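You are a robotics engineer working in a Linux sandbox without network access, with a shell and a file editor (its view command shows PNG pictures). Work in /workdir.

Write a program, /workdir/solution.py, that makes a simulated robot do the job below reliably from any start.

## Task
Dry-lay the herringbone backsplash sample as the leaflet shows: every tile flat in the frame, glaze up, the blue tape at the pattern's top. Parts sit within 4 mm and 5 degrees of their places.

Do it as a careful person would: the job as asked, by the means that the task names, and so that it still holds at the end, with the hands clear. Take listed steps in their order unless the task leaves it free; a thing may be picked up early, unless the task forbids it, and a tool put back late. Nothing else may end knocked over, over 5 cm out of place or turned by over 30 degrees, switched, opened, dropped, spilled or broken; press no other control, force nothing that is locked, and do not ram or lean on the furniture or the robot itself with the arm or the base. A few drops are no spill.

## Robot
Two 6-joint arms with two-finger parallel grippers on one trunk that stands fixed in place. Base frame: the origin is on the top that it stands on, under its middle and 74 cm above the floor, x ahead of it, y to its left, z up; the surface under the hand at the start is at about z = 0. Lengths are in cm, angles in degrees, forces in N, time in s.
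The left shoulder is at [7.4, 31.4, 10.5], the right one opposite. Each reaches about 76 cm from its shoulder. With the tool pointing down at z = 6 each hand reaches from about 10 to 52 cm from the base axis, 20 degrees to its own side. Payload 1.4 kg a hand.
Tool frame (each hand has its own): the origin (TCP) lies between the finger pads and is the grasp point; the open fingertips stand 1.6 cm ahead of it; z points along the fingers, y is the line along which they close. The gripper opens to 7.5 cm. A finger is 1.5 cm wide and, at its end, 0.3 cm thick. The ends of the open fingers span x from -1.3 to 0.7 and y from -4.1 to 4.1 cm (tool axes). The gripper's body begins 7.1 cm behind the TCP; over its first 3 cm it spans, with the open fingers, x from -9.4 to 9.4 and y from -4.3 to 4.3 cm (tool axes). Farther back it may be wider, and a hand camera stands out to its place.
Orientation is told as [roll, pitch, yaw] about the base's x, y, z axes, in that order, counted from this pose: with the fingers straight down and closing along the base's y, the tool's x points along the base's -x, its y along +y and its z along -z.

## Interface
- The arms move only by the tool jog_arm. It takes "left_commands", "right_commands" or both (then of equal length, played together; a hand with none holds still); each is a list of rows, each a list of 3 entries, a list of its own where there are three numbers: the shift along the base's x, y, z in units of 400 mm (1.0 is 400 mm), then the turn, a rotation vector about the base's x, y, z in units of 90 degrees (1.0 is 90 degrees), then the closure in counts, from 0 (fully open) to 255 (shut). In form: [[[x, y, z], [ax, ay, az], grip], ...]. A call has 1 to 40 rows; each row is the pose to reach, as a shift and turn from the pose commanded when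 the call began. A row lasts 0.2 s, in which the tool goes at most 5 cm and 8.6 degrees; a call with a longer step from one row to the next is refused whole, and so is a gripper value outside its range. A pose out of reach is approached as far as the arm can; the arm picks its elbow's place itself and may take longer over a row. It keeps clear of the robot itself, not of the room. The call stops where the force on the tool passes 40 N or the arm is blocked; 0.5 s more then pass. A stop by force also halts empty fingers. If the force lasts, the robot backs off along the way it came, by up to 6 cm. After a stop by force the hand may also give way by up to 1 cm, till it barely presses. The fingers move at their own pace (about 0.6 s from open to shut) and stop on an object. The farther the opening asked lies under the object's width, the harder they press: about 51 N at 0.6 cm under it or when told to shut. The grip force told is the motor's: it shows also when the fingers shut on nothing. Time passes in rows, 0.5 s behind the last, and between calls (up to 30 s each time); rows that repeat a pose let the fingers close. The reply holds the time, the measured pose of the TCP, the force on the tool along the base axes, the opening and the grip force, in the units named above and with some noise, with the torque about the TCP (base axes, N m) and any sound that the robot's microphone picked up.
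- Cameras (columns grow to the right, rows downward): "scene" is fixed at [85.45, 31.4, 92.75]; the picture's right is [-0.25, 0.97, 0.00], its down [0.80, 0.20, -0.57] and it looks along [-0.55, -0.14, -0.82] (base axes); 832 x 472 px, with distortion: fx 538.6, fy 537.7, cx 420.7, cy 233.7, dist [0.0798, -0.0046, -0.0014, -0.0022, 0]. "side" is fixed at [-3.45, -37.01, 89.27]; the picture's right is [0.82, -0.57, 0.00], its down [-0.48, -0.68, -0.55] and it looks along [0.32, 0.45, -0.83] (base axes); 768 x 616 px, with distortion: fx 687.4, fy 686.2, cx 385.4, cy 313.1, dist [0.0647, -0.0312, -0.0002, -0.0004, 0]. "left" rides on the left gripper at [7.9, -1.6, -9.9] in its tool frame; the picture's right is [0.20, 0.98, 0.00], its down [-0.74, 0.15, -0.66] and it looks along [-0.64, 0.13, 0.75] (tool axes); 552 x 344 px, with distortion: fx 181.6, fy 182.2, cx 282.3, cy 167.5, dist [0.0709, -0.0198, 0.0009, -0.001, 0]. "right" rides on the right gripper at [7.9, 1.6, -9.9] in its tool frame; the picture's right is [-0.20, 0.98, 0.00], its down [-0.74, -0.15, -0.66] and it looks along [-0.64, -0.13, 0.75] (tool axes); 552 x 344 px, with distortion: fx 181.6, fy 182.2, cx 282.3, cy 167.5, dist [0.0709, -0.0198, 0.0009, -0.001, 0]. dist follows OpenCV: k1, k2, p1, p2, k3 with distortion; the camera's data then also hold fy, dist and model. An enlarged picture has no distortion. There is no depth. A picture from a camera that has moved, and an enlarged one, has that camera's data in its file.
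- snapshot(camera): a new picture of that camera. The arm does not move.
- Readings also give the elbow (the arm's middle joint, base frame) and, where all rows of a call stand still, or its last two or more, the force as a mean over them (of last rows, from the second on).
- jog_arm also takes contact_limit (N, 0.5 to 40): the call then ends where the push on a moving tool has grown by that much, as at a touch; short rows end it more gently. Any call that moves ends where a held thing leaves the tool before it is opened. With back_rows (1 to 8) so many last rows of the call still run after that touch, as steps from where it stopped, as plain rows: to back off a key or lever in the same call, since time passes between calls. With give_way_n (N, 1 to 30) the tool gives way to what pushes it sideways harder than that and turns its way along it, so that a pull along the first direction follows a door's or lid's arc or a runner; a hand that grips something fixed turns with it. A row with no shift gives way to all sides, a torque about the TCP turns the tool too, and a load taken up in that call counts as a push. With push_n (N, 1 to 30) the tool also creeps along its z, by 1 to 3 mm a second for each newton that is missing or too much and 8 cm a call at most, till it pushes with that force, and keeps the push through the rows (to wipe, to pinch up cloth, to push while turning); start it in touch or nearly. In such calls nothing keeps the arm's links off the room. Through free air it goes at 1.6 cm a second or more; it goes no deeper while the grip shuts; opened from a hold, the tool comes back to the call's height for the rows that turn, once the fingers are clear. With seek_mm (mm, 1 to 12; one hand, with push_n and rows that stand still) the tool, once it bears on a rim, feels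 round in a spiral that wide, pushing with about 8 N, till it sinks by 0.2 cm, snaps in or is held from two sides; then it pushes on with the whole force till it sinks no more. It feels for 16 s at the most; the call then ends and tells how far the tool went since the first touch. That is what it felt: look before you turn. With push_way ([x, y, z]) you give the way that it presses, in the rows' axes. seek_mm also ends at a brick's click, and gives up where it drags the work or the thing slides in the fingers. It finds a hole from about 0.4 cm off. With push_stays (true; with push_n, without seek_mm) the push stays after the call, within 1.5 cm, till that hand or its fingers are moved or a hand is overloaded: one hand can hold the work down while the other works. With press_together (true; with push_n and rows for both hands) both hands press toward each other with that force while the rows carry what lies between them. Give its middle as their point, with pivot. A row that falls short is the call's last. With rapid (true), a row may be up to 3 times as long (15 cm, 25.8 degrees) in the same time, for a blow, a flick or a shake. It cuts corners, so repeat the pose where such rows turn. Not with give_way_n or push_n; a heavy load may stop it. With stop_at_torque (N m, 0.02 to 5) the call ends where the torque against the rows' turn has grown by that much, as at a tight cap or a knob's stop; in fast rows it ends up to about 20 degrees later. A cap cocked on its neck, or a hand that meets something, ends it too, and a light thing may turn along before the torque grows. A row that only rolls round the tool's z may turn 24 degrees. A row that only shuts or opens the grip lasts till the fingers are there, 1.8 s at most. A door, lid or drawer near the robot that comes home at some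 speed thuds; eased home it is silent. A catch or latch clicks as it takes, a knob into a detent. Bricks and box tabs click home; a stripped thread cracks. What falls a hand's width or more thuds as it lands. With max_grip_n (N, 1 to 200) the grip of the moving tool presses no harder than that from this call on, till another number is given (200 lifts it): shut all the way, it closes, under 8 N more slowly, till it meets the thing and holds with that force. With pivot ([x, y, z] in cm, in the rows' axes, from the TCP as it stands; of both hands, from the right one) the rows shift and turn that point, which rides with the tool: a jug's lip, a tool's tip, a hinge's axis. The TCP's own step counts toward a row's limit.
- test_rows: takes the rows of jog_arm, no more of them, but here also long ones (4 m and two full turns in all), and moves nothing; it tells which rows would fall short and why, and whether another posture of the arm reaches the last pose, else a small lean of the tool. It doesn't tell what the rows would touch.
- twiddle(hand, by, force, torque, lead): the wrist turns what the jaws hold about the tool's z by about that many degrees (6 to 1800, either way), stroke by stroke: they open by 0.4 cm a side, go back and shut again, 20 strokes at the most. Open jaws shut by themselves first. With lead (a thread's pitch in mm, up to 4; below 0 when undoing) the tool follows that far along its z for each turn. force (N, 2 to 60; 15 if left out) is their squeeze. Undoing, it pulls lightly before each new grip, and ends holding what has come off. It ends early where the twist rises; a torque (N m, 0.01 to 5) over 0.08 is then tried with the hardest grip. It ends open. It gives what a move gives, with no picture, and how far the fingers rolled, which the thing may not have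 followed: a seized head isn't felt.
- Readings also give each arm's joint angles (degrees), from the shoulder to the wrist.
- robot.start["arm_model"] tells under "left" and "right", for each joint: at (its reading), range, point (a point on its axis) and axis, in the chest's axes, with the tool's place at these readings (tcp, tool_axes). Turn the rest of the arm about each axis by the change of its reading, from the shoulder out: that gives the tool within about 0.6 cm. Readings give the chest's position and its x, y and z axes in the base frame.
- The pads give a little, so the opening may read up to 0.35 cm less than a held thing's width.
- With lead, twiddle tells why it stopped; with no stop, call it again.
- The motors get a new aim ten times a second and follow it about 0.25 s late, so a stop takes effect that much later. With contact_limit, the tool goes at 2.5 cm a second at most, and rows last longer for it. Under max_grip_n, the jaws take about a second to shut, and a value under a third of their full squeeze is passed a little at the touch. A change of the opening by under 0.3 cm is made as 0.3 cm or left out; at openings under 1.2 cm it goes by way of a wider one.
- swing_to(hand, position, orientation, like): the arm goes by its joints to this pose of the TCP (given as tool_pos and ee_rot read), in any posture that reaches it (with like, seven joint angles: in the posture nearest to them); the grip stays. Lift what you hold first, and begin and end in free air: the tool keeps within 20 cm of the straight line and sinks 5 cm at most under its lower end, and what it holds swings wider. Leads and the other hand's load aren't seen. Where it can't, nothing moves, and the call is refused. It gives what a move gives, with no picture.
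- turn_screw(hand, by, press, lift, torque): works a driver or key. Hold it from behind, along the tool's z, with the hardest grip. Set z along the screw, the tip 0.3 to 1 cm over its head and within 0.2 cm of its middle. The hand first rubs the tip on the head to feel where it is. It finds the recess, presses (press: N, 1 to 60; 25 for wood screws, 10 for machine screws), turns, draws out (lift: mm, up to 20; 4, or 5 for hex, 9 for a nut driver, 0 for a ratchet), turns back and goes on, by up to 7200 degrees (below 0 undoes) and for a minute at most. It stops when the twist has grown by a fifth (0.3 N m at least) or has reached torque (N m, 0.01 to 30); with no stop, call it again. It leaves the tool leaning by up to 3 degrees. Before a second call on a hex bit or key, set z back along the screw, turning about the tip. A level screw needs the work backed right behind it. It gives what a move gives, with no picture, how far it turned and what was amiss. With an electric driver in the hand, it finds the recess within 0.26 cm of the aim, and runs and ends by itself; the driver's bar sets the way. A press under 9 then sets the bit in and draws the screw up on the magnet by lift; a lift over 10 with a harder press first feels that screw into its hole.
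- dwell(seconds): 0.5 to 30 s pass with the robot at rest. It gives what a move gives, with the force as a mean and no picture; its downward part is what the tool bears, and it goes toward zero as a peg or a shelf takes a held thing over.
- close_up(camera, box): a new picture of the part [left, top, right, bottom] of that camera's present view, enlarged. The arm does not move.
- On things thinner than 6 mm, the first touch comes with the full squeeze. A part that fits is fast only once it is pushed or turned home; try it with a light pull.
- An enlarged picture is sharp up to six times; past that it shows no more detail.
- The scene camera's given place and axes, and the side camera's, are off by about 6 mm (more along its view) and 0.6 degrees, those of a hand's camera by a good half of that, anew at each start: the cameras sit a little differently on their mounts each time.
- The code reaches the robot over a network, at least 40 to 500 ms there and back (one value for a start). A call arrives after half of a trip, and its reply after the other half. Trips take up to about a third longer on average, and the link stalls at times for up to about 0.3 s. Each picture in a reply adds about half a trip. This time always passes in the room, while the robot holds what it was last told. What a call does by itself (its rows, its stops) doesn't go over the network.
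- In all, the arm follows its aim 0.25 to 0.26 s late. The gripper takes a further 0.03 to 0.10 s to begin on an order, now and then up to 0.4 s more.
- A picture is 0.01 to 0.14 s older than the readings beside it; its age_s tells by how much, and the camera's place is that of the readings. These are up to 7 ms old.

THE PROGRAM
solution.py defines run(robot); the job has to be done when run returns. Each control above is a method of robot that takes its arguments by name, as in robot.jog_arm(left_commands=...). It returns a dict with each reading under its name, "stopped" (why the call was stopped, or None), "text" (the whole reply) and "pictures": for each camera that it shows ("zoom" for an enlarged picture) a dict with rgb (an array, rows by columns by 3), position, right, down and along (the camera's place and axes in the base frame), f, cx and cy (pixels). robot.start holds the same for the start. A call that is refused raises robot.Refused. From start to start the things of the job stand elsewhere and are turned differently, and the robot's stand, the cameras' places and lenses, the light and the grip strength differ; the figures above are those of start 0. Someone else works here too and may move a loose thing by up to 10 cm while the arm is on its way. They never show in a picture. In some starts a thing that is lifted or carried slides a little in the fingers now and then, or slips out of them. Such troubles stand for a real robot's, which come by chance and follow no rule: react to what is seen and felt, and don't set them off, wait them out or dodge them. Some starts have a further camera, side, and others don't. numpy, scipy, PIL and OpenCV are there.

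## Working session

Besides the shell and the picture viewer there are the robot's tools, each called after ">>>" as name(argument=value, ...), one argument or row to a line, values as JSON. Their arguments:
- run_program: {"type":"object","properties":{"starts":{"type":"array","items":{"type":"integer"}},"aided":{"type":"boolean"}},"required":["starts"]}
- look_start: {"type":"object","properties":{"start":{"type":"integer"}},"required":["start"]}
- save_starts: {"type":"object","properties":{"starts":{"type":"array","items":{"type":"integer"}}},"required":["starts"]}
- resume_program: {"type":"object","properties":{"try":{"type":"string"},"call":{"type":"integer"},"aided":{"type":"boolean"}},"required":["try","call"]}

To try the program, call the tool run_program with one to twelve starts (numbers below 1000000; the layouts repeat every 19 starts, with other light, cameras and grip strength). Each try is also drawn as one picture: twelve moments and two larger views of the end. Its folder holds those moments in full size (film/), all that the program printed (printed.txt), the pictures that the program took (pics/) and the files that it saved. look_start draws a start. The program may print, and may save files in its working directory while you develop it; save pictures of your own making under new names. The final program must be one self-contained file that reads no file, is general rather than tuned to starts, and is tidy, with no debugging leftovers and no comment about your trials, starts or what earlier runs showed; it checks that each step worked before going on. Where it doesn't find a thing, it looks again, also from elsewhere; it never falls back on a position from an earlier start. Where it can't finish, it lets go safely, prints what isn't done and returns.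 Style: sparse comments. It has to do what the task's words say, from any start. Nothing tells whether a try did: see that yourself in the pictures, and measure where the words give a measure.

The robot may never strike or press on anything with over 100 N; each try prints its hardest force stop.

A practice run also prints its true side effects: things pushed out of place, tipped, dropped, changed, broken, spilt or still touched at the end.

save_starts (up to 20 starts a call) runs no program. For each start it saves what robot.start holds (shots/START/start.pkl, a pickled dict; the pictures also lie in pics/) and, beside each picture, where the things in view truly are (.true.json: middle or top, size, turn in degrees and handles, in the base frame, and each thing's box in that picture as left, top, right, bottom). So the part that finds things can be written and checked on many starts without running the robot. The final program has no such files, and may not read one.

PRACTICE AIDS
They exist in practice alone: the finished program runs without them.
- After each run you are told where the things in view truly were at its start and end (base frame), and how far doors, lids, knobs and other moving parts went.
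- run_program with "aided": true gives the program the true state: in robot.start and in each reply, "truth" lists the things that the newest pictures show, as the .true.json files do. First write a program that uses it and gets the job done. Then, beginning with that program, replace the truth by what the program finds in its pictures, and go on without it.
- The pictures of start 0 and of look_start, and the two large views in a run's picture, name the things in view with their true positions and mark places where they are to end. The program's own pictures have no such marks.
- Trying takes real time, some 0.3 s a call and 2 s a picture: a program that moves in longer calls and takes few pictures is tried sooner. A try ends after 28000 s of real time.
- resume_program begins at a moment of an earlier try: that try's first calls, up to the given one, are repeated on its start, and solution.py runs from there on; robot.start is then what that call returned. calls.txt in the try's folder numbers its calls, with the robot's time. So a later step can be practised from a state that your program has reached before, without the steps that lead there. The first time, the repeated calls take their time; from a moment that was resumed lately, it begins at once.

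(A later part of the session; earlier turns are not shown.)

```bash
cd /workdir && ls && wc -l main.py && sed -n 1,420p main.py
```

```text
a.txt
b.txt
build.sh
cal0.py
cal1.py
cal2.py
cal2b.py
cal3.py
cal3g.py
cal4.py
dev.py
dev2.py
devhook.py
ed.py
ev_survey.py
few.py
lg.py
main.py
old
pics
plot.py
replay.py
runs
shots
solution.py
start0
t_det.py
t_free.py
t_fric.py
t_leaf.py
t_mount.py
t_plan.py
t_reach.py
t_tilt.py
vis.py
viz
vw.py
x1.py
x2.py
x3.py
1352 main.py
"""Dry-lays the herringbone sample.

The hand cameras survey the bench and calibrate the arms on what they see. Each
tile is pinched by its upper half, steered over its place by sight, sunk between
its neighbours and let go. Lengths are in cm, poses are 4 x 4 matrices.
"""
import copy
import itertools

import cv2
import numpy as np
from scipy.ndimage import gaussian_filter1d
from scipy.optimize import linear_sum_assignment
from scipy.spatial.transform import Rotation

DEG = np.pi / 180
THICK = 1.0
ON_TABLE, ON_BOARD, RIM = 1.0, 1.9, 3.18
LAID = 0.35
OUTER, INNER, BOARD = (12.52, 14.22), (10.71, 12.45), (44, 17.5)
TIP = 1.5
PINCH, DEEP = 0.45, 0.7
PRESS = 0.2
CARRY, HIGH = 7.8, 12.5
WHOLE, NEAR, FINGERS = (0, 0, 1, 1), (.15, 0, .87, .72), (.32, .17, .72, .57)

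# The leaflet's order; corners in half tile diagonals, right and down from the taped side.
PATTERN = [
    ("teal top right corner", [(5.5, 0), (6, 0), (6, 1.5), (5.5, 2), (4.5, 1)]),
    ("teal top left corner", [(0, 0), (1.5, 0), (0, 1.5)]),
    ("white top triangle", [(3.5, 0), (5.5, 0), (4.5, 1)]),
    ("teal upper right", [(6, 1.5), (6, 3.5), (5.5, 4), (4.5, 3)]),
    ("teal upper left", [(1.5, 0), (2.5, 1), (0, 3.5), (0, 1.5)]),
    ("white top", [(1.5, 0), (3.5, 0), (5.5, 2), (4.5, 3)]),
    ("teal lower right", [(6, 3.5), (6, 5.5), (5.5, 6), (4.5, 5)]),
    ("teal middle left", [(1.5, 2), (2.5, 3), (0, 5.5), (0, 3.5)]),
    ("white upper whole", [(2.5, 1), (5.5, 4), (4.5, 5), (1.5, 2)]),
    ("white bottom", [(2.5, 5), (4.5, 7), (2.5, 7), (1.5, 6)]),
    ("teal lower left", [(1.5, 4), (2.5, 5), (0.5, 7), (0, 7), (0, 5.5)]),
    ("white lower whole", [(2.5, 3), (5.5, 6), (4.5, 7), (1.5, 4)]),
    ("teal bottom triangle", [(1.5, 6), (2.5, 7), (0.5, 7)]),
    ("teal bottom right corner", [(6, 5.5), (6, 7), (4.5, 7)]),
]
# Kinds of edge: weights on a view's shades, bias in pixels, how far the colour runs down the side.
CONTRAST = {"teal": (1, 0, 0, 0, -.2, .2), "white": (0, 1, 0, 0, .12, 0), "tape": (0, 0, 1, 0, -.2, 0),
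            "rim": (0, 0, 0, 1, 0, 0), "finger": (0, 0, 0, -1, 0, 0)}


class Trouble(Exception):
    pass


def note(*what):
    pass


# Geometry

def pose(R=np.eye(3), p=(0, 0, 0)):
    T = np.eye(4)
    T[:3, :3], T[:3, 3] = R, p
    return T


def turn(v):
    return cv2.Rodrigues(np.asarray(v, float))[0]


def planar(x, y, z, yaw=0.):
    return pose(turn([0, 0, yaw]), (x, y, z))


def inv(T):
    return pose(T[:3, :3].T, -T[:3, :3].T @ T[:3, 3])


def apply(T, P):
    return np.asarray(P, float) @ T[:3, :3].T + T[:3, 3]


def nudge(T, x):
    return pose(turn(x[3:]) @ T[:3, :3], T[:3, 3] + x[:3])


def diff(A, B):
    return np.r_[A[:3, 3] - B[:3, 3], Rotation.from_matrix(A[:3, :3] @ B[:3, :3].T).as_rotvec()]


def raised(T, by):
    return pose(T[:3, :3], T[:3, 3] + [0, 0, by])


def yaw_of(T):
    return np.arctan2(T[1, 0], T[0, 0])


def levelled(T, z):
    return planar(T[0, 3], T[1, 3], z, yaw_of(T))


def rigid(axes, p):
    u, _, v = np.linalg.svd(np.array(axes, float).T)
    return pose(u @ v, p)


def wrap(a):
    return (a + np.pi) % (2 * np.pi) - np.pi


def norm(v):
    return np.linalg.norm(v, axis=-1)


def cross(a, b):
    return a[..., [1, 2, 0]] * b[..., [2, 0, 1]] - a[..., [2, 0, 1]] * b[..., [1, 2, 0]]


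def inward(P):
    e = np.roll(P, -1, 0) - P
    return np.c_[-e[:, 1], e[:, 0]] / norm(e)[:, None]


def area_centre(P):
    Q = np.roll(P, -1, 0)
    c = P[:, 0] * Q[:, 1] - P[:, 1] * Q[:, 0]
    return abs(c.sum()) / 2, c @ (P + Q) / (3 * c.sum())


def outside(outline, points):
    """How far points lie outside a convex outline; below zero inside it."""
    n = inward(outline[:, :2])
    return ((outline[:, :2] * n).sum(1) - points[..., :2] @ n.T).max(-1)


def apart(points, spot):
    """How far a spot lies, in plan, outside the hull of these points."""
    hull = cv2.convexHull(points[:, :2].astype(np.float32))
    return -cv2.pointPolygonTest(hull, tuple(map(float, spot)), True)


def edge(a, b, into, contrast, step=.3, spare=.3):
    """Samples of an edge, as rows of point, inward way, tangent and contrast."""
    a, b = np.array(a, float), np.array(b, float)
    length = norm(b - a)
    at = np.linspace(spare, length - spare, max(3, int(length / step)))[:, None]
    rest = np.r_[into, (b - a) / length, CONTRAST[contrast]]
    return np.c_[a + at * (b - a) / length, np.tile(rest, (len(at), 1))]


DOWN = pose(np.diag([-1., 1, -1]))
HALF_TURN = planar(0, 0, 0, np.pi)
COMPASS = np.c_[np.cos(np.arange(120) * 3 * DEG), np.sin(np.arange(120) * 3 * DEG)]


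# The things of the job

class Shape:
    """A tile's glazed face about its centre, and where the fingers go."""

    def __init__(self, colour, outline):
        self.colour = colour
        self.outline = P = np.c_[outline, np.zeros(len(outline))]
        self.solid = np.r_[P, P - [0, 0, THICK]]
        self.area = area_centre(outline)[0]
        Q, n = np.roll(P, -1, 0), np.c_[inward(outline), np.zeros(len(P))]
        self.edges = np.concatenate([edge(a, b, m, colour) for a, b, m in zip(P, Q, n)])
        reach = (outline @ COMPASS.T).max(0)
        self.reach = np.array([np.roll(reach, i) for i in range(len(reach))])
        self.turns = [pose(), HALF_TURN] if np.allclose(reach, self.reach[60], atol=.05) else [pose()]
        sides = np.argsort(norm(Q - P))
        across = [i for i in sides if (n @ n[i]).min() < -.99 and np.ptp(P @ n[i]) < 5]
        i = across[0] if across else sides[-1]
        along = np.array([n[i, 1], -n[i, 0], 0])
        self.width = np.ptp(P @ n[i])
        middle = n[i] * (P[i] @ n[i] + self.width / 2)
        middle += along * np.clip(0, P[i] @ along + .8, Q[i] @ along - .8)
        self.pinch = pose(np.c_[-along, n[i], [0, 0, -1]], middle)

    def grasps(self, depth, pitch=0, roll=0):
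        """Tool poses in the tile's axes; pitch turns the fingers about their closing line."""
        lean = pose(turn([0, -pitch * DEG, 0]) @ turn([roll * DEG, 0, 0])) @ pose(p=(0, 0, -TIP))
        return [raised(self.pinch @ half, .3 * np.sin(abs(pitch) * DEG) - depth) @ lean for half in (pose(), HALF_TURN)]


class Place:
    """A tile's place in the frame's axes."""

    def __init__(self, name, corners, shapes):
        unit = 5 / np.sqrt(2)
        P = np.array([((u - 3) * unit, (3.5 - v) * unit) for u, v in corners[::-1]])
        n = inward(P)
        lines = (n * P).sum(1) + np.where(np.abs(n).max(1) > .9, .06, .1)
        P = np.array([np.linalg.solve(n[[i - 1, i]], lines[[i - 1, i]]) for i in range(len(P))])
        centre = area_centre(P)[1]
        self.name, self.tile = name, None
        new = Shape(name.split()[0], P - centre)
        for shape, i in itertools.product(shapes + [new], (0, 60)):
            if shape.colour == new.colour and np.allclose(shape.reach[i], new.reach[0], atol=.03):
                self.shape, self.T = shape, planar(*centre, LAID, i * 3 * DEG)
                break
        if self.shape is new:
            shapes.append(new)


class Body:
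    """Something seen by its edges, tied to an expected pose with some slack."""

    def __init__(self, T, edges=None):
        self.edges = edges
        self.expect(T, 3, 3, 30, 30)

    def expect(self, T, xy, z, tilt, yaw):
        self.anchor, self.slack = T, np.array([xy, xy, z, tilt * DEG, tilt * DEG, yaw * DEG])
        self.T = T


class Tile(Body):
    def __init__(self, shape, T):
        super().__init__(T, shape.edges)
        self.shape = shape

    def corners(self):
        return apply(self.T, self.shape.outline)

    def level(self):
        """The height at which the tile lies flat, or None."""
        z = self.corners()[:, 2]
        levels = (ON_BOARD, ON_TABLE, RIM + LAID)
        return next((h for h in levels if np.ptp(z) < .6 and abs(self.T[2, 3] - h) < .33), None)


def frame_edges():
    (ox, oy), (ix, iy) = OUTER, INNER
    E = [edge((-10, 14.18, .11), (10, 14.18, .11), (0, -1, 0), "tape", .4),
         edge((-10, 12.55, .11), (10, 12.55, .11), (0, 1, 0), "tape", .4),
         edge((-ox, -oy, 0), (ox, -oy, 0), (0, 1, 0), "rim", .4),
         edge((-ix, -iy, 0), (ix, -iy, 0), (0, -1, 0), "rim", .4)]
    for s in (-1, 1):
        E += [edge((s * ox, -oy, 0), (s * ox, oy, 0), (-s, 0, 0), "rim", .4),
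              edge((s * ix, -iy, 0), (s * ix, iy, 0), (s, 0, 0), "rim", .4),
              edge((s * 10.04, iy, .05), (s * 10.04, oy, .05), (-s, 0, 0), "tape")]
    return np.concatenate(E)


def rectangle(x, y):
    return np.array([(-x, -y, 0), (x, -y, 0), (x, y, 0), (-x, y, 0)], float)


def finger_edges(gap, camera_y):
    E = []
    for s in (-1, 1):
        y = s * gap / 2
        E += [edge((.6, y + s * .303, 1.3), (.65, y + s * .677, -.9), (0, -s, 0), "finger", .15, 0),
              edge((.5, y + s * .08, 1.55), (.5, y + s * .2, 1.55), (0, 0, -1), "finger", .025, 0)]
        if s * (y - camera_y) > 1:
            E.append(edge((-.96, y, .9), (-2.84, y, -1.6), (1, 0, 0), "finger", .2, 0))
    return np.concatenate(E)


HAND = np.array([(x, s * y, z) for s in (-1, 1) for x, y, z in
                 ((-9.4, 4.3, -7.1), (-4.5, 6, -6), (1.5, 6, -6), (10, 3.5, -8.5), (-9.4, 4.3, -20))])


def hand_solids(gap):
    solids = [list(itertools.product((-6, 0), (-6, 6), (-6.2, -9)))]
    for s in (-1, 1):
        tip, waist, root = ([(x, s * (gap / 2 + y), z) for x in xs for y in (0, thick)]
                            for z, xs, thick in ((1.6, (-.55, .7), .3), (-1.6, (-2.9, .7), .8),
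                                                 (-6, (-4.5, 1.3), 2.5)))
        solids += [tip + waist, waist + root]
    return [np.array(P, float) for P in solids]


# Seeing

class View:
    """A picture from a hand's camera, which is at T."""

    def __init__(self, arm, picture):
        self.arm, self.rgb = arm, picture["rgb"].astype(np.float32)
        r, g, b = cv2.split(self.rgb / np.median(self.rgb[:len(self.rgb) // 2, :, 1]))
        R, G, B = r ** 2.2, g ** 2.2, b ** 2.2
        self.shades = cv2.merge([90 * (1.5 * g - r - .5 * b), 48 * B, 42 * (B - R), 48 * R + 24 * G])
        self.size = np.array(self.rgb.shape[1::-1])
        self.f, self.centre = picture["f"], np.array([picture["cx"], picture["cy"]]) - .6
        told = rigid([picture[k] for k in ("right", "down", "along")], picture["position"])
        self.q, self.play, self.gap = arm.joints(told @ inv(arm.told_mount)), arm.play, arm.gap
        self.T = arm.camera(self.q, self.play)
        self.slack = 1
        self.hand = self.cover(inv(arm.mount), hand_solids(arm.gap), .02)
        self.found = None

    def project(self, P):
        return P[..., :2] / np.maximum(P[..., 2:], .1) * self.f + self.centre

    def pixels(self, points):
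        return self.project(apply(inv(self.T), points))

    def on_plane(self, uv, z):
        rays = np.c_[(uv - self.centre) / self.f, np.ones(len(uv))] @ self.T[:3, :3].T
        return self.T[:3, 3] + rays * (z - self.T[2, 3]) / np.minimum(rays[:, 2:], -.05)

    def cover(self, T, solids, margin):
        """Mask of convex solids that T takes to the camera's axes."""
        mask = np.zeros(self.rgb.shape[:2], np.uint8)
        for P in solids:
            hull = cv2.convexHull(self.project(apply(T, P)).astype(np.int32))
            cv2.fillConvexPoly(mask, hull, 1)
            cv2.polylines(mask, [hull], True, 1, int(2 * margin * self.f))
        return mask

    def shows(self, uv, hidden, border=5):
        u, v = np.clip(uv, 0, self.size - 1).astype(int).T
        return (uv >= border).all(1) & (uv < self.size - border).all(1) & (hidden[v, u] == 0)

    def blobs(self):
        """Whole, convex patches of glaze colour."""
        if self.found is None:
            r, g, b = cv2.split(cv2.GaussianBlur(self.rgb, (0, 0), .7))
            teal = np.where(b - g < .6 * (g - r) + 6, (g - r) / (g + r + 30), 0)
            white = np.where(np.abs(r - b) < .3 * g, b, 0)
            found = list(self.patches("teal", teal, g - r, (.03, .06, .1, .15, .2)))
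            found += self.patches("white", white, b, (70, 85, 100, 115, 135, 155, 180, 205, 230))
            self.found = []
            for blob in sorted(found, key=lambda blob: -blob.sharpness):
                if all(norm(blob.middle - other.middle) > 2 for other in self.found):
                    self.found.append(blob)
        return self.found

    def patches(self, colour, strength, shade, levels):
        slope = np.hypot(*np.gradient(shade))
        for level in levels:
            mask = ((strength > level) & (self.hand == 0)).astype(np.uint8)
            for contour in cv2.findContours(mask, cv2.RETR_EXTERNAL, cv2.CHAIN_APPROX_NONE)[0]:
                area = cv2.contourArea(contour)
                if area < 30 or area < .85 * cv2.contourArea(cv2.convexHull(contour)):
                    continue
                rim = contour[:, 0]
                grown = (rim[:, None] + [(1, 0), (-1, 0), (0, 1), (0, -1)]).reshape(-1, 2)
                if self.shows(grown, self.hand, 0).all():
                    hull = cv2.convexHull(((grown + np.repeat(rim, 4, 0)) / 2).astype(np.float32))
                    blob = Blob(self, colour, hull[:, 0].astype(float), np.percentile(slope[rim[:, 1], rim[:, 0]], 30))
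                    if 4 < blob.area < 100 and blob.range < 42 and blob.sharpness > 3.5:
                        yield blob


class Blob:
    def __init__(self, view, colour, hull, sharpness):
        self.view, self.colour, self.hull, self.sharpness = view, colour, hull, sharpness
        self.area, self.middle = area_centre(view.on_plane(hull, ON_BOARD))
        self.pixel = view.pixels(self.middle[None])
        self.range = norm(self.middle - view.T[:3, 3])

    def miss(self, T):
        return norm(self.view.on_plane(self.pixel, T[2, 3])[0] - T[:3, 3])


class Marks:
    """Points of a body, each of which should fall on a line in a view."""

    def __init__(self, view, body, points, pixels, normals, noise, looked=0):
        self.view, self.body, self.points, self.pixels = view, body, points, pixels
        self.normals, self.noise, self.looked = normals, noise, looked

    def errors(self):
        seen = self.view.pixels(apply(self.body.T, self.points))
        return ((seen - self.pixels) * self.normals).sum(1)

    def slopes(self):
        """The errors' change as the body, then the camera, shifts and turns."""
        C, n = self.view.T, self.normals
        world = apply(self.body.T, self.points)
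        P = apply(inv(C), world)
        g = np.c_[n, -(n * P[:, :2]).sum(1) / P[:, 2]] * self.view.f / P[:, 2:] @ C[:3, :3].T
        return np.hstack([g, cross(world - self.body.T[:3, 3], g), -g, cross(g, world - C[:3, 3])])


def centre_marks(blob, body):
    return Marks(blob.view, body, np.zeros((2, 3)), blob.pixel, np.eye(2), 1.)


def hull_marks(blob, tile):
    ways = COMPASS[::5]
    corners = (blob.view.pixels(tile.corners()) @ ways.T).argmax(0)
    return Marks(blob.view, tile, tile.shape.outline[corners], blob.hull[(blob.hull @ ways.T).argmax(0)], ways, 4.)


def edge_marks(view, body, reach, hidden=None, edges=None):
    """Looks for the body's edges within reach (cm) of where they are expected."""
    E = body.edges if edges is None else edges
    T = inv(view.T) @ body.T
    eye = inv(T)[:3, 3] - E[:, :3]
    side_on = np.clip(-(eye * E[:, 3:6]).sum(1) / norm(eye), 0, 1)
    E = np.c_[E[:, :2], E[:, 2] - E[:, 14] * (side_on > 0), E[:, 3:14], 1 + side_on]
    P = apply(T, E[:, :3])
    uv = view.project(P)
    keep = (P[:, 2] > 3) & (norm(P) < 38) & view.shows(uv, view.hand if hidden is None else hidden)
    if keep.sum() < 5:
        return []
    E, P, uv = E[keep], P[keep], uv[keep]
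    along = view.project(apply(T, E[:, :3] + .01 * E[:, 6:9])) - uv
    along /= norm(along)[:, None]
    n = along[:, ::-1] * [-1, 1]
    n *= np.sign(((view.project(apply(T, E[:, :3] + .01 * E[:, 3:6])) - uv) * n).sum(1))[:, None]
    reach = max(2., reach * view.f / np.median(P[:, 2]))
    s = np.arange(-reach - 3, reach + 3.01, .5)
    profile = 0
    for k in (-1.5, -.5, .5, 1.5):
        grid = ((uv + k * along)[:, None] + s[:, None] * n[:, None]).astype(np.float32)
        profile += cv2.remap(view.shades, grid, None, cv2.INTER_LINEAR, borderMode=cv2.BORDER_REPLICATE)
    rise = gaussian_filter1d((profile * E[:, None, 9:13]).sum(2) / 2, 1.4, order=1, mode="nearest")
    score = np.zeros_like(rise)
    mid = rise[:, 6:-6]
    score[:, 6:-6] = mid * (mid >= rise[:, 5:-7]) * (mid > rise[:, 7:-5])
    score *= np.exp(-.35 * (s / reach) ** 2)
    i, j = np.arange(len(E)), np.clip(score.argmax(1), 1, len(s) - 2)
    a, b, c = rise[i, j - 1], rise[i, j], rise[i, j + 1]
    offset = s[j] + .25 * (a - c) / np.minimum(a - 2 * b + c, -1e-6) + E[:, 13]
    good = score[i, j] > 4
    return [Marks(view, body, E[good, :3], (uv + offset[:, None] * n)[good], n[good], E[good, 14], len(E))]
```

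```bash
cd /workdir && sed -n 420,900p main.py
```

```text
    return [Marks(view, body, E[good, :3], (uv + offset[:, None] * n)[good], n[good], E[good, 14], len(E))]


def agreement(marks, body=None):
    """The share of the edge points looked for that were found in place."""
    marks = [m for m in marks if body in (None, m.body)]
    return sum((np.abs(m.errors()) < m.noise).sum() for m in marks) / max(10, sum(m.looked for m in marks))


def adjust(marks, bodies=(), views=(), arms=(), steps=2, outlier=.6):
    """Robust least squares over the poses of bodies and views and the arms' faults."""
    at, size = {}, 0
    for item in (*bodies, *views, *arms):
        at[item] = np.arange(size, size + (len(item.faults) if item in arms else 6))
        size = at[item][-1] + 1
    ties = [(view, view.arm.sureness(view.q) / view.slack ** 2,
             view.arm.leverage(view.q, view.play) if arms else None) for view in views]
    idle = np.arange(size, size + 6)
    for _ in range(steps):
        H, b = np.zeros((size + 6, size + 6)), np.zeros(size + 6)

        def add(index, J, weighted, r):
            H[np.ix_(index, index)] += weighted @ J
            b[index] -= weighted @ r

        for m in marks:
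            r, J = m.errors(), m.slopes()
            w = 1 / (m.noise ** 2 + (r / outlier) ** 2)
            add(np.r_[at.get(m.body, idle), at.get(m.view, idle)], J, J.T * w, r)
        for body in bodies:
            add(at[body], np.eye(6), np.diag(body.slack ** -2.), diff(body.T, body.anchor))
        for view, W, lever in ties:
            index, J = at[view], np.eye(6)
            if arms:
                index, J = np.r_[index, at[view.arm]], np.c_[J, -lever]
            add(index, J, J.T @ W, diff(view.T, view.arm.camera(view.q, view.play)))
        for arm in arms:
            add(at[arm], np.eye(len(arm.faults)), np.diag(arm.SPREAD ** -2.), arm.faults)
        x = np.linalg.solve(H[:size, :size], b[:size])
        for item in (*bodies, *views):
            item.T = nudge(item.T, x[at[item]])
        for arm in arms:
            arm.faults = arm.faults + x[at[arm]]


def fit_edges(views, bodies, reaches, free=False, arms=()):
    for reach in reaches:
        marks = [m for view in views for body in bodies for m in edge_marks(view, body, reach)]
        adjust(marks, bodies, views if free else (), arms, outlier=max(.6, 5 * reach))
    return marks


def settle(tile, views, free=False):
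    """Fits a loose tile, as lying flat where it nearly does."""
    tile.expect(tile.T, 1, .5, 10, 10)
    marks = fit_edges(views, [tile], (.4, .2, .1), free)
    if tile.level():
        tile.expect(levelled(tile.T, tile.level()), 1, .03, .15, 10)
        marks = fit_edges(views, [tile], (.15, .1), free)
    return agreement(marks)


def gather(views, radius, known=()):
    """Groups the views' blobs by the spot that they show."""
    spots = [Body(spot.T) for spot in known]
    for spot, old in zip(spots, known):
        spot.colour, spot.blobs = old.colour, []
    for blob in sorted((blob for view in views for blob in view.blobs()), key=lambda blob: blob.range):
        near = [(blob.miss(spot.T), i) for i, spot in enumerate(spots)
                if spot.colour == blob.colour and all(b.view is not blob.view for b in spot.blobs)]
        if near and min(near)[0] < radius:
            spots[min(near)[1]].blobs.append(blob)
        else:
            spots.append(Body(pose(p=blob.view.on_plane(blob.pixel, ON_BOARD)[0])))
            spots[-1].colour, spots[-1].blobs = blob.colour, [blob]
    return [spot for spot in spots if spot.blobs]


def match(shape, blobs, z):
    """The shape's best pose for these blobs, and how far (cm) their outlines miss it."""
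    steep = max(blobs, key=lambda blob: (blob.view.T[2, 3] - z) / blob.range)
    P = steep.view.on_plane(steep.hull, z)
    middle = area_centre(P)[1]
    misfit = np.sqrt(((shape.reach - ((P - middle)[:, :2] @ COMPASS.T).max(0)) ** 2).mean(1))
    dips = np.nonzero((misfit <= np.roll(misfit, 1)) & (misfit < np.roll(misfit, -1)))[0]
    best = (9., None)
    for i in sorted(dips, key=lambda i: misfit[i])[:3]:
        if misfit[i] < min(1.2, misfit.min() + .25):
            tile = Tile(shape, planar(*middle, i * 3 * DEG))
            tile.expect(tile.T, 3, .7, 15, 30)
            for _ in range(5):
                marks = [hull_marks(blob, tile) for blob in blobs]
                adjust(marks, [tile], steps=1, outlier=1)
            misses = [np.sqrt((m.errors() ** 2).mean()) * b.range / b.view.f for m, b in zip(marks, blobs)]
            if .2 < tile.T[2, 3] < 5 and tile.T[2, 2] > .7:
                best = min(best, (np.median(misses), tile), key=lambda found: found[0])
    return best


def identify(spots, shapes):
    """One tile or None for each of the shapes."""
    fits = {}
    for spot, shape in itertools.product(spots, set(shapes)):
        blobs = spot.blobs[:5]
        if spot.colour == shape.colour and .55 < np.median([b.area for b in blobs]) / shape.area < 1.6:
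            miss, tile = match(shape, blobs, spot.T[2, 3])
            if miss < .4:
                share = settle(tile, [blob.view for blob in blobs])
                fits[spot, shape] = (miss + .3 * (1 - share) + .15 / len(blobs), tile)
    costs = [[fits.get((spot, shape), (9,))[0] for spot in spots] + [.6] * len(shapes) for shape in shapes]
    return [fits[spots[j], shapes[i]][1] if j < len(spots) else None
            for i, j in zip(*linear_sum_assignment(costs))]


def find_frame(views):
    """Finds the blue tape in a plan view, then the rim on one side of it."""
    cell = .3
    x, y = np.meshgrid(np.arange(0, 70, cell), np.arange(-70, 70, cell), indexing="ij")
    grid = np.c_[x.ravel(), y.ravel(), np.full(x.size, RIM)]
    votes, total = np.zeros(x.size), np.full(x.size, .3)
    for view in views:
        uv = view.pixels(grid)
        seen = np.nonzero(view.shows(uv, view.hand) & (norm(grid - view.T[:3, 3]) < 42))[0]
        r, g, b = view.rgb[tuple(uv[seen, ::-1].round().astype(int).T)].T
        votes[seen] += (b - g > .3 * (b - r)) & (b - r > .15 * (b + r + 30))
        total[seen] += 1
    blue = (votes / total > .4).reshape(x.shape).astype(np.uint8)
    blue = cv2.morphologyEx(blue, cv2.MORPH_CLOSE, np.ones((7, 7)))
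    best = (100, None)
    for contour in cv2.findContours(blue, cv2.RETR_EXTERNAL, cv2.CHAIN_APPROX_SIMPLE)[0]:
        box = cv2.boxPoints(cv2.minAreaRect(contour))[:, ::-1] * cell + [0, -70]
        short, long = sorted([box[1] - box[0], box[2] - box[1]], key=norm)
        if 16 < norm(long) < 24 and norm(short) < 4:
            for way in (long, -long):
                T = planar(*box.mean(0), RIM, np.arctan2(way[1], way[0])) @ planar(0, -13.35, 0)
                frame = Body(T, frame_edges())
                frame.expect(T, 2, .01, .01, 5)
                marks = fit_edges(views, [frame], (1, .6, .4, .3))
                count = sum((np.abs(m.errors()) < 2).sum() for m in marks)
                note("frame", frame.T[:2, 3], count, sum(m.looked for m in marks))
                if count > .4 * sum(m.looked for m in marks):
                    best = max(best, (count, frame), key=lambda found: found[0])
    return best[1]


# Moving

def closure(gap):
    return int(np.clip(round(255 * (1 - gap / 7.5)), 0, 255))


class Arm:
    """An arm and a model of how its true pose differs from its readings."""

    JOINTS = [0, 1, 3, 4, 5, 6]
    # Joint zeros, sag, play, the stand's shift and tilt, the camera's seat.
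    SPREAD = np.r_[np.array([1, 1, 1, 3, 2, 4, 1, 1, 1, 1.5, .05, .05]) * DEG,
                   1, .5, .5, np.array([1, 1, .5]) * DEG, .35, .35, .35, np.full(3, .4 * DEG)]

    def __init__(self, robot, side):
        self.robot, self.side, self.out = robot, side, 1 if side == "left" else -1
        start = robot.start
        model, chest = start["arm_model"][side], np.array([0, 0, start["chest position"][2]])
        self.zero, self.limits = (np.radians(model[k])[self.JOINTS] for k in ("at", "range"))
        axes = np.array(model["axis"], float)[self.JOINTS]
        self.axes, self.points = axes / norm(axes)[:, None], np.array(model["point"])[self.JOINTS] + chest
        self.home, self.foot = rigid(model["tool_axes"], model["tcp"] + chest), self.points[0, :2]
        self.size = np.tile(start["pictures"][side]["rgb"].shape[1::-1], 2)
        s = self.out
        self.told_mount = rigid([(.2028 * s, .9792, 0), (-.7388, .1531 * s, -.6564), (-.6427, .1332 * s, .7544)],
                                (7.9, -1.65 * s, -9.95))
        self.mount = self.told_mount
        self.faults, self.play = np.zeros(len(self.SPREAD)), np.zeros(6)
        self.q = np.radians(start[side + "_joint angles"])[self.JOINTS]
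        self.closure, self.obstacles, self.held = 0, None, None
        self.take(start)
        self.aim = self.read

    def take(self, reply):
        R = Rotation.from_euler("xyz", reply[self.side + "_ee_rot"], degrees=True).as_matrix()
        self.read = pose(R, reply[self.side + "_tool_pos"]) @ DOWN
        before, self.q = self.q, np.radians(reply[self.side + "_joint angles"])[self.JOINTS]
        self.q = self.joints(self.read)
        self.play = np.clip(self.play + (self.q - before) / (.15 * DEG), -1, 1)
        self.gap, self.squeeze = reply[self.side + "_finger_gap"], reply[self.side + "_grasp_force"]
        self.force = np.array(reply[self.side + "_wrist_force"])

    def chain(self, q):
        G, axes, points = np.eye(4), [], []
        for axis, point, angle in zip(self.axes, self.points, q - self.zero):
            axes.append(G[:3, :3] @ axis)
            points.append(apply(G, point))
            R = turn(axis * angle)
            G = G @ pose(R, point - R @ point)
        return G @ self.home, np.array(axes), np.array(points)

    def jacobian(self, q, offset=np.eye(4)):
        T, axes, points = self.chain(q)
        return T, np.vstack([cross(axes, (T @ offset)[:3, 3] - points).T, axes.T])

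    def joints(self, read):
        q = self.q
        for _ in range(3):
            T, J = self.jacobian(q)
            q = q + np.linalg.solve(J, diff(read, T))
        return q

    def camera(self, q, play, faults=None):
        x = self.faults if faults is None else faults
        T, axes, points = self.chain(q)
        hand = (T[:3, 3] + points[4]) / 2
        loads = cross(np.array([points[2], hand, hand, hand]) - points[[1, 1, 2, 3]], np.array([0, 0, -1 / 30]))
        sag = (loads * axes[[1, 1, 2, 3]]).sum(1) * x[6:10]
        q = q + x[:6] + [(x[10] - .1 * DEG) * play[0], sag[0] + sag[1], sag[2], sag[3], x[11] * play[4], 0]
        return pose(turn(x[15:18]), x[12:15]) @ self.chain(q)[0] @ self.told_mount @ pose(turn(x[21:]), x[18:21])

    def leverage(self, q, play):
        T = self.camera(q, play)
        return np.array([diff(self.camera(q, play, self.faults + step), T) / 1e-4
                         for step in np.eye(len(self.faults)) * 1e-4]).T

    def sureness(self, q):
        J = self.jacobian(q, self.told_mount)[1] * .06 * DEG
        return np.linalg.inv(J @ J.T + np.diag([.02] * 3 + [.03 * DEG] * 3) ** 2)

    def tool(self, q=None):
        return self.camera(self.q if q is None else q, self.play) @ inv(self.mount)

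    def solve(self, T):
        """The joint readings that put the fingers at T, or None out of reach."""
        wrist = apply(T, (-4.5, 0, -16.6))[:2] - self.foot
        bearing = np.arctan2(wrist[1], wrist[0])
        q = np.array([-bearing * self.out, .6, 1.4, 1.1, np.pi / 2, wrap(yaw_of(T @ DOWN) - bearing) * self.out])
        for _ in range(15):
            step = np.linalg.solve(self.jacobian(q)[1], diff(T, self.tool(q)))
            q = q + step / max(1, np.abs(step).max() / .5)
            if np.abs(step).max() < 3e-4:
                return q
        return None

    def can(self, T, margin=3):
        q = self.solve(T)
        if q is None or q[2] < 14 * DEG:
            return False
        return (np.minimum(q - self.limits[:, 0], self.limits[:, 1] - q) > margin * DEG).all() and self.clear(q)

    def eased(self, T):
        """T, leant outward as far as the reach demands."""
        out = np.r_[T[:2, 3] - self.foot, 0]
        axis = cross(out / norm(out), np.array([0, 0, 1.]))
        for lean in range(0, 30, 2):
            leant = nudge(T, np.r_[0, 0, 0, axis * lean * DEG])
            q = self.solve(leant)
            if q is not None and q[2] > 14 * DEG and q[3] < self.limits[3, 1] - 2 * DEG:
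                return leant
        raise Trouble("a pose is out of reach")

    def as_modelled(self, view, T):
        """A pose seen in a fitted view, shifted by what the model misses there."""
        return self.camera(view.q, view.play) @ inv(view.T) @ T

    def clear(self, q):
        """Whether the arm keeps off the robot's feet, its pole and the things on the bench."""
        (read, _, joints), T = self.chain(q), self.tool(q)
        for P in (apply(read, HAND), apply(T, HAND)):
            if min(apart(P, self.foot), apart(P, self.foot * [1, -1]), apart(P, (0, 0)) + 1.3) < 6.3:
                return False
        return apart(joints[:4], (0, 0)) > 8.5 and (self.obstacles is None or self.obstacles(T))

    def at(self, bearing, radius, heading, z=HIGH):
        """A pose with the fingers down; angles count outward, heading from the bearing."""
        a = bearing * self.out * DEG
        return planar(*self.foot + radius * np.array([np.cos(a), np.sin(a)]), z, a + heading * self.out * DEG) @ DOWN

    def reading(self, T):
        return self.chain(self.solve(self.eased(T)))[0]

    def play_rows(self, reads, **options):
        """Runs through poses that are given as readings."""
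        while reads:
            reads = self.line(self.aim, reads[0], 4) + reads[1:]
            batch, reads = reads[:20], reads[20:]
            rows = [[(d[:3] / 40).tolist(), (d[3:] / (90 * DEG)).tolist(), self.closure]
                    for d in (diff(T, self.aim) for T in batch)]
            reply = self.robot.jog_arm(**{self.side + "_commands": rows}, **options)
            self.take(reply)
            short = reply["stopped"] or options or any("out of reach" in key for key in reply)
            self.aim = self.read if short or norm(diff(self.read, batch[-1])[:3]) > .8 else batch[-1]
            if reply["stopped"]:
                raise Trouble(reply["stopped"])
            if self.held and self.gap < self.held.shape.width - .6:
                raise Trouble("the tile slipped out")

    def line(self, start, end, stride):
        d = diff(end, start)
        n = int(max(norm(d[:3]) / stride, norm(d[3:]) / (7.5 * DEG))) + 1
        return [nudge(start, d * (i + 1) / n) for i in range(n)]

    def move(self, T, stride=2., **options):
        """Goes straight to T and returns how far (cm) it came to rest above it."""
        goal = self.reading(T)
        self.play_rows(self.line(self.aim, goal, stride) + [goal], **options)
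        return diff(self.read, goal)[2]

    def rise(self, by):
        self.move(raised(self.tool(), by), 1)

    def hover(self, T, within):
        """Comes to T with a run-up, as the joints stick in short moves."""
        goal = self.reading(T)
        start = self.chain(self.solve(self.eased(raised(T, .5))) + np.radians([.6, 0, 0, 0, 1.1, 1.1]))[0]
        for _ in range(4):
            self.play_rows(self.line(self.aim, start, 2) + [start] + self.line(start, goal, .35) + [goal])
            miss = diff(self.read, goal)
            self.aim = nudge(self.aim, .4 * miss)
            if norm(miss[:3] * [1, 1, .6]) + 4 * norm(miss[3:]) < within:
                break

    def sweep(self, a, b):
        """Joint readings from a to b, with the fingers' height changing evenly."""
        za, zb = self.tool(a)[2, 3], self.tool(b)[2, 3]
        path = []
        for k in np.linspace(0, 1, int(np.abs(b - a).max() / (12 * DEG)) + 3)[1:]:
            T = self.tool(a + k * (b - a))
            path.append(self.solve(self.eased(raised(T, za + k * (zb - za) - T[2, 3]))))
        return path

    def travel(self, T, height=CARRY):
        """Goes up, over and down to T, drawing the hand in where something is in the way."""
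        now = self.tool()
        up, over = (self.solve(self.eased(raised(P, max(0, height - P[2, 3])))) for P in (now, T))
        end = self.solve(self.eased(T))
        routes = [[up, over]]
        for radius in (32, 24):
            drawn = [self.solve(self.at(-q[0] / DEG, radius, np.clip(q[5] / DEG, -60, 60), height))
                     for q in (up, over)]
            routes += [[up, drawn[0], over], [up, drawn[1], over], [up, *drawn, over]]
        for route in routes:
            path = [q for a, b in zip(route, route[1:]) for q in self.sweep(a, b)]
            if all(self.clear(q) for q in path[:-1]):
                break
        reads = [self.aim]
        for q in [up, up] + path + [over, end, end]:
            reads += self.line(reads[-1], self.chain(q)[0], 4)
        self.play_rows(reads[1:])

    def open(self, gap):
        self.closure, self.held = closure(gap), None
        self.play_rows([self.aim] * 2)

    def look(self, box=NEAR):
        reply = self.robot.close_up(camera=self.side, box=[int(v) for v in self.size * box])
        return View(self, reply["pictures"]["zoom"])

    def find_fingers(self, views):
        """Fits the camera's seat to the fingers' outlines."""
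        hand = Body(inv(self.told_mount))
        edges = [finger_edges(view.gap, self.told_mount[1, 3]) for view in views]
        shades = [cv2.GaussianBlur(view.rgb.sum(2), (0, 0), 1.5) for view in views]

        def contrast(T):
            total = 0
            for view, E, shade in zip(views, edges, shades):
                inner, outer = (np.clip(view.project(apply(T, E[:, :3] + k * E[:, 3:6])), 0, view.size - 1)
                                .round().astype(int) for k in (.12, -.12))
                total += np.clip(shade[outer[:, 1], outer[:, 0]] - shade[inner[:, 1], inner[:, 0]], -70, 70).sum()
            return total

        span = np.arange(-1.2, 1.21, .12)
        hand.expect(max((nudge(hand.T, np.r_[d, 0, 0, 0]) for d in itertools.product(span, span, (-.6, 0, .6))),
                        key=contrast), 1, 1, .2, .2)
        for view in views:
            view.T = pose()
        for reach in (.2, .1, .06):
            marks = [m for view, E in zip(views, edges) for m in edge_marks(view, hand, reach, 0 * view.hand, E)]
            adjust(marks, [hand])
        self.mount = inv(hand.T)
        note("fingers", self.side, diff(self.mount, self.told_mount), agreement(marks))
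        return agreement(marks) > .6


# The job

class Job:
    # Bearing, radius and heading of the hand for the survey.
    INBOARD = [(5, 24, 15), (-5, 31, -30), (-15, 20, 40), (-30, 30, 35), (-45, 40, -5), (-45, 34, -50),
               (-45, 26, -95), (-60, 24, -50), (-25, 22, -10)]
    OUTBOARD = [(15, 28, 20), (35, 32, -45), (40, 36, 5), (50, 25, 10), (60, 24, 95), (72, 24, 40)]

    def __init__(self, robot):
        self.robot = robot
        self.arms = [Arm(robot, side) for side in ("left", "right")]
        shapes = []
        self.places = [Place(name, corners, shapes) for name, corners in PATTERN]
        self.frame, self.loose, self.busy, self.lost = None, [], None, {}

    def park(self, arm):
        arm.travel(arm.at(25, 18, 0, 17), HIGH)

    def use(self, arm):
        for other in self.arms:
            if other is not arm and self.busy is not arm:
                self.park(other)
        self.busy = arm

    def tour(self, arm, stops):
        self.use(arm)
        views = []
        for i, stop in enumerate(stops):
            arm.travel(arm.at(*stop, HIGH - 3 * (i % 2)))
            views.append(arm.look(WHOLE))
        return views

    def calibrate(self, arm):
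        self.use(arm)
        views = []
        for stop in self.INBOARD[:4]:
            arm.travel(arm.at(*stop))
            for gap in (7.5, 3.6):
                arm.open(gap)
                views.append(arm.look(FINGERS))
            if arm.find_fingers(views):
                return arm.open(1)
        raise Trouble(f"the {arm.side} camera doesn't show its fingers")

    def align(self, views):
        """Calibrates the arms roughly, so that their views agree on where the blobs are."""
        for radius, outlier in ((4, 8), (3.5, 4), (2.5, 2), (2, 1)):
            spots = [spot for spot in gather(views, radius) if len(spot.blobs) > 1]
            for spot in spots:
                spot.expect(pose(p=[*spot.T[:2, 3], ON_BOARD]), 10, .3, 1, 1)
            adjust([centre_marks(b, spot) for spot in spots for b in spot.blobs], spots, views, self.arms, 3, outlier)
        note("spots", len(spots), [len(s.blobs) for s in spots])
        return spots

    def survey(self):
        views = []
        for arm in self.arms:
            self.calibrate(arm)
            views += self.tour(arm, self.INBOARD)
        self.align(views)
        self.frame = find_frame(views)
        if self.frame is None:
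            raise Trouble("the frame was not found")
        self.arms.sort(key=lambda arm: norm(arm.foot - self.frame.T[:2, 3]))
        views += self.tour(self.arms[0], self.OUTBOARD)
        spots = self.align(views)
        shapes = [place.shape for place in self.places]
        for _ in range(2):
            spots = gather(views, 2, spots)
            self.loose = [tile for tile in identify(spots, shapes) if tile]
            marks = fit_edges(views, [self.frame] + self.loose, (.4, .25, .15), True, self.arms)
            note("survey", len(self.loose), [round(agreement(marks, b), 2) for b in [self.frame] + self.loose])
        self.frame.expect(self.frame.T, 2, .01, .01, 5)
        self.bench = levelled(self.frame.T, 0)
        self.board = apply(self.bench, rectangle(*BOARD))
        for arm in self.arms:
            arm.obstacles = self.clear
        note("state", self)

    def clear(self, T):
        """Whether a hand at T keeps off the bench and the leaflet behind the frame."""
        x, y, z = apply(inv(self.bench) @ T, HAND).T
        return z.min() > 3.2 and not ((np.abs(x) < 24) & (y > 19 + .45 * z)).any()

    def room(self, points, tile=None):
        """How far points are from the frame's rim and from whatever else is in this tile's way."""
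        outer, inner = (apply(self.frame.T, rectangle(*size)) for size in (OUTER, INNER))
        gaps = [np.maximum(outside(outer, points), -outside(inner, points))]
        low = tile.corners()[:, 2].min() if tile else 0
        gaps += [outside(other.corners(), points) for other in self.loose + self.laid()
                 if other is not tile and other.corners()[:, 2].max() > low - .8]
        if tile and tile.level() == ON_TABLE:
            gaps.append(outside(self.board, points))
        return np.min(gaps, 0)

    def goals(self, arm, place, grasp):
        """The poses of the tile in its place that the arm reaches with this grasp."""
        poses = [self.frame.T @ place.T @ half for half in place.shape.turns]
        return [T for T in poses if arm.can(T @ grasp, 6) and arm.can(raised(T @ grasp, 1.6))]
```

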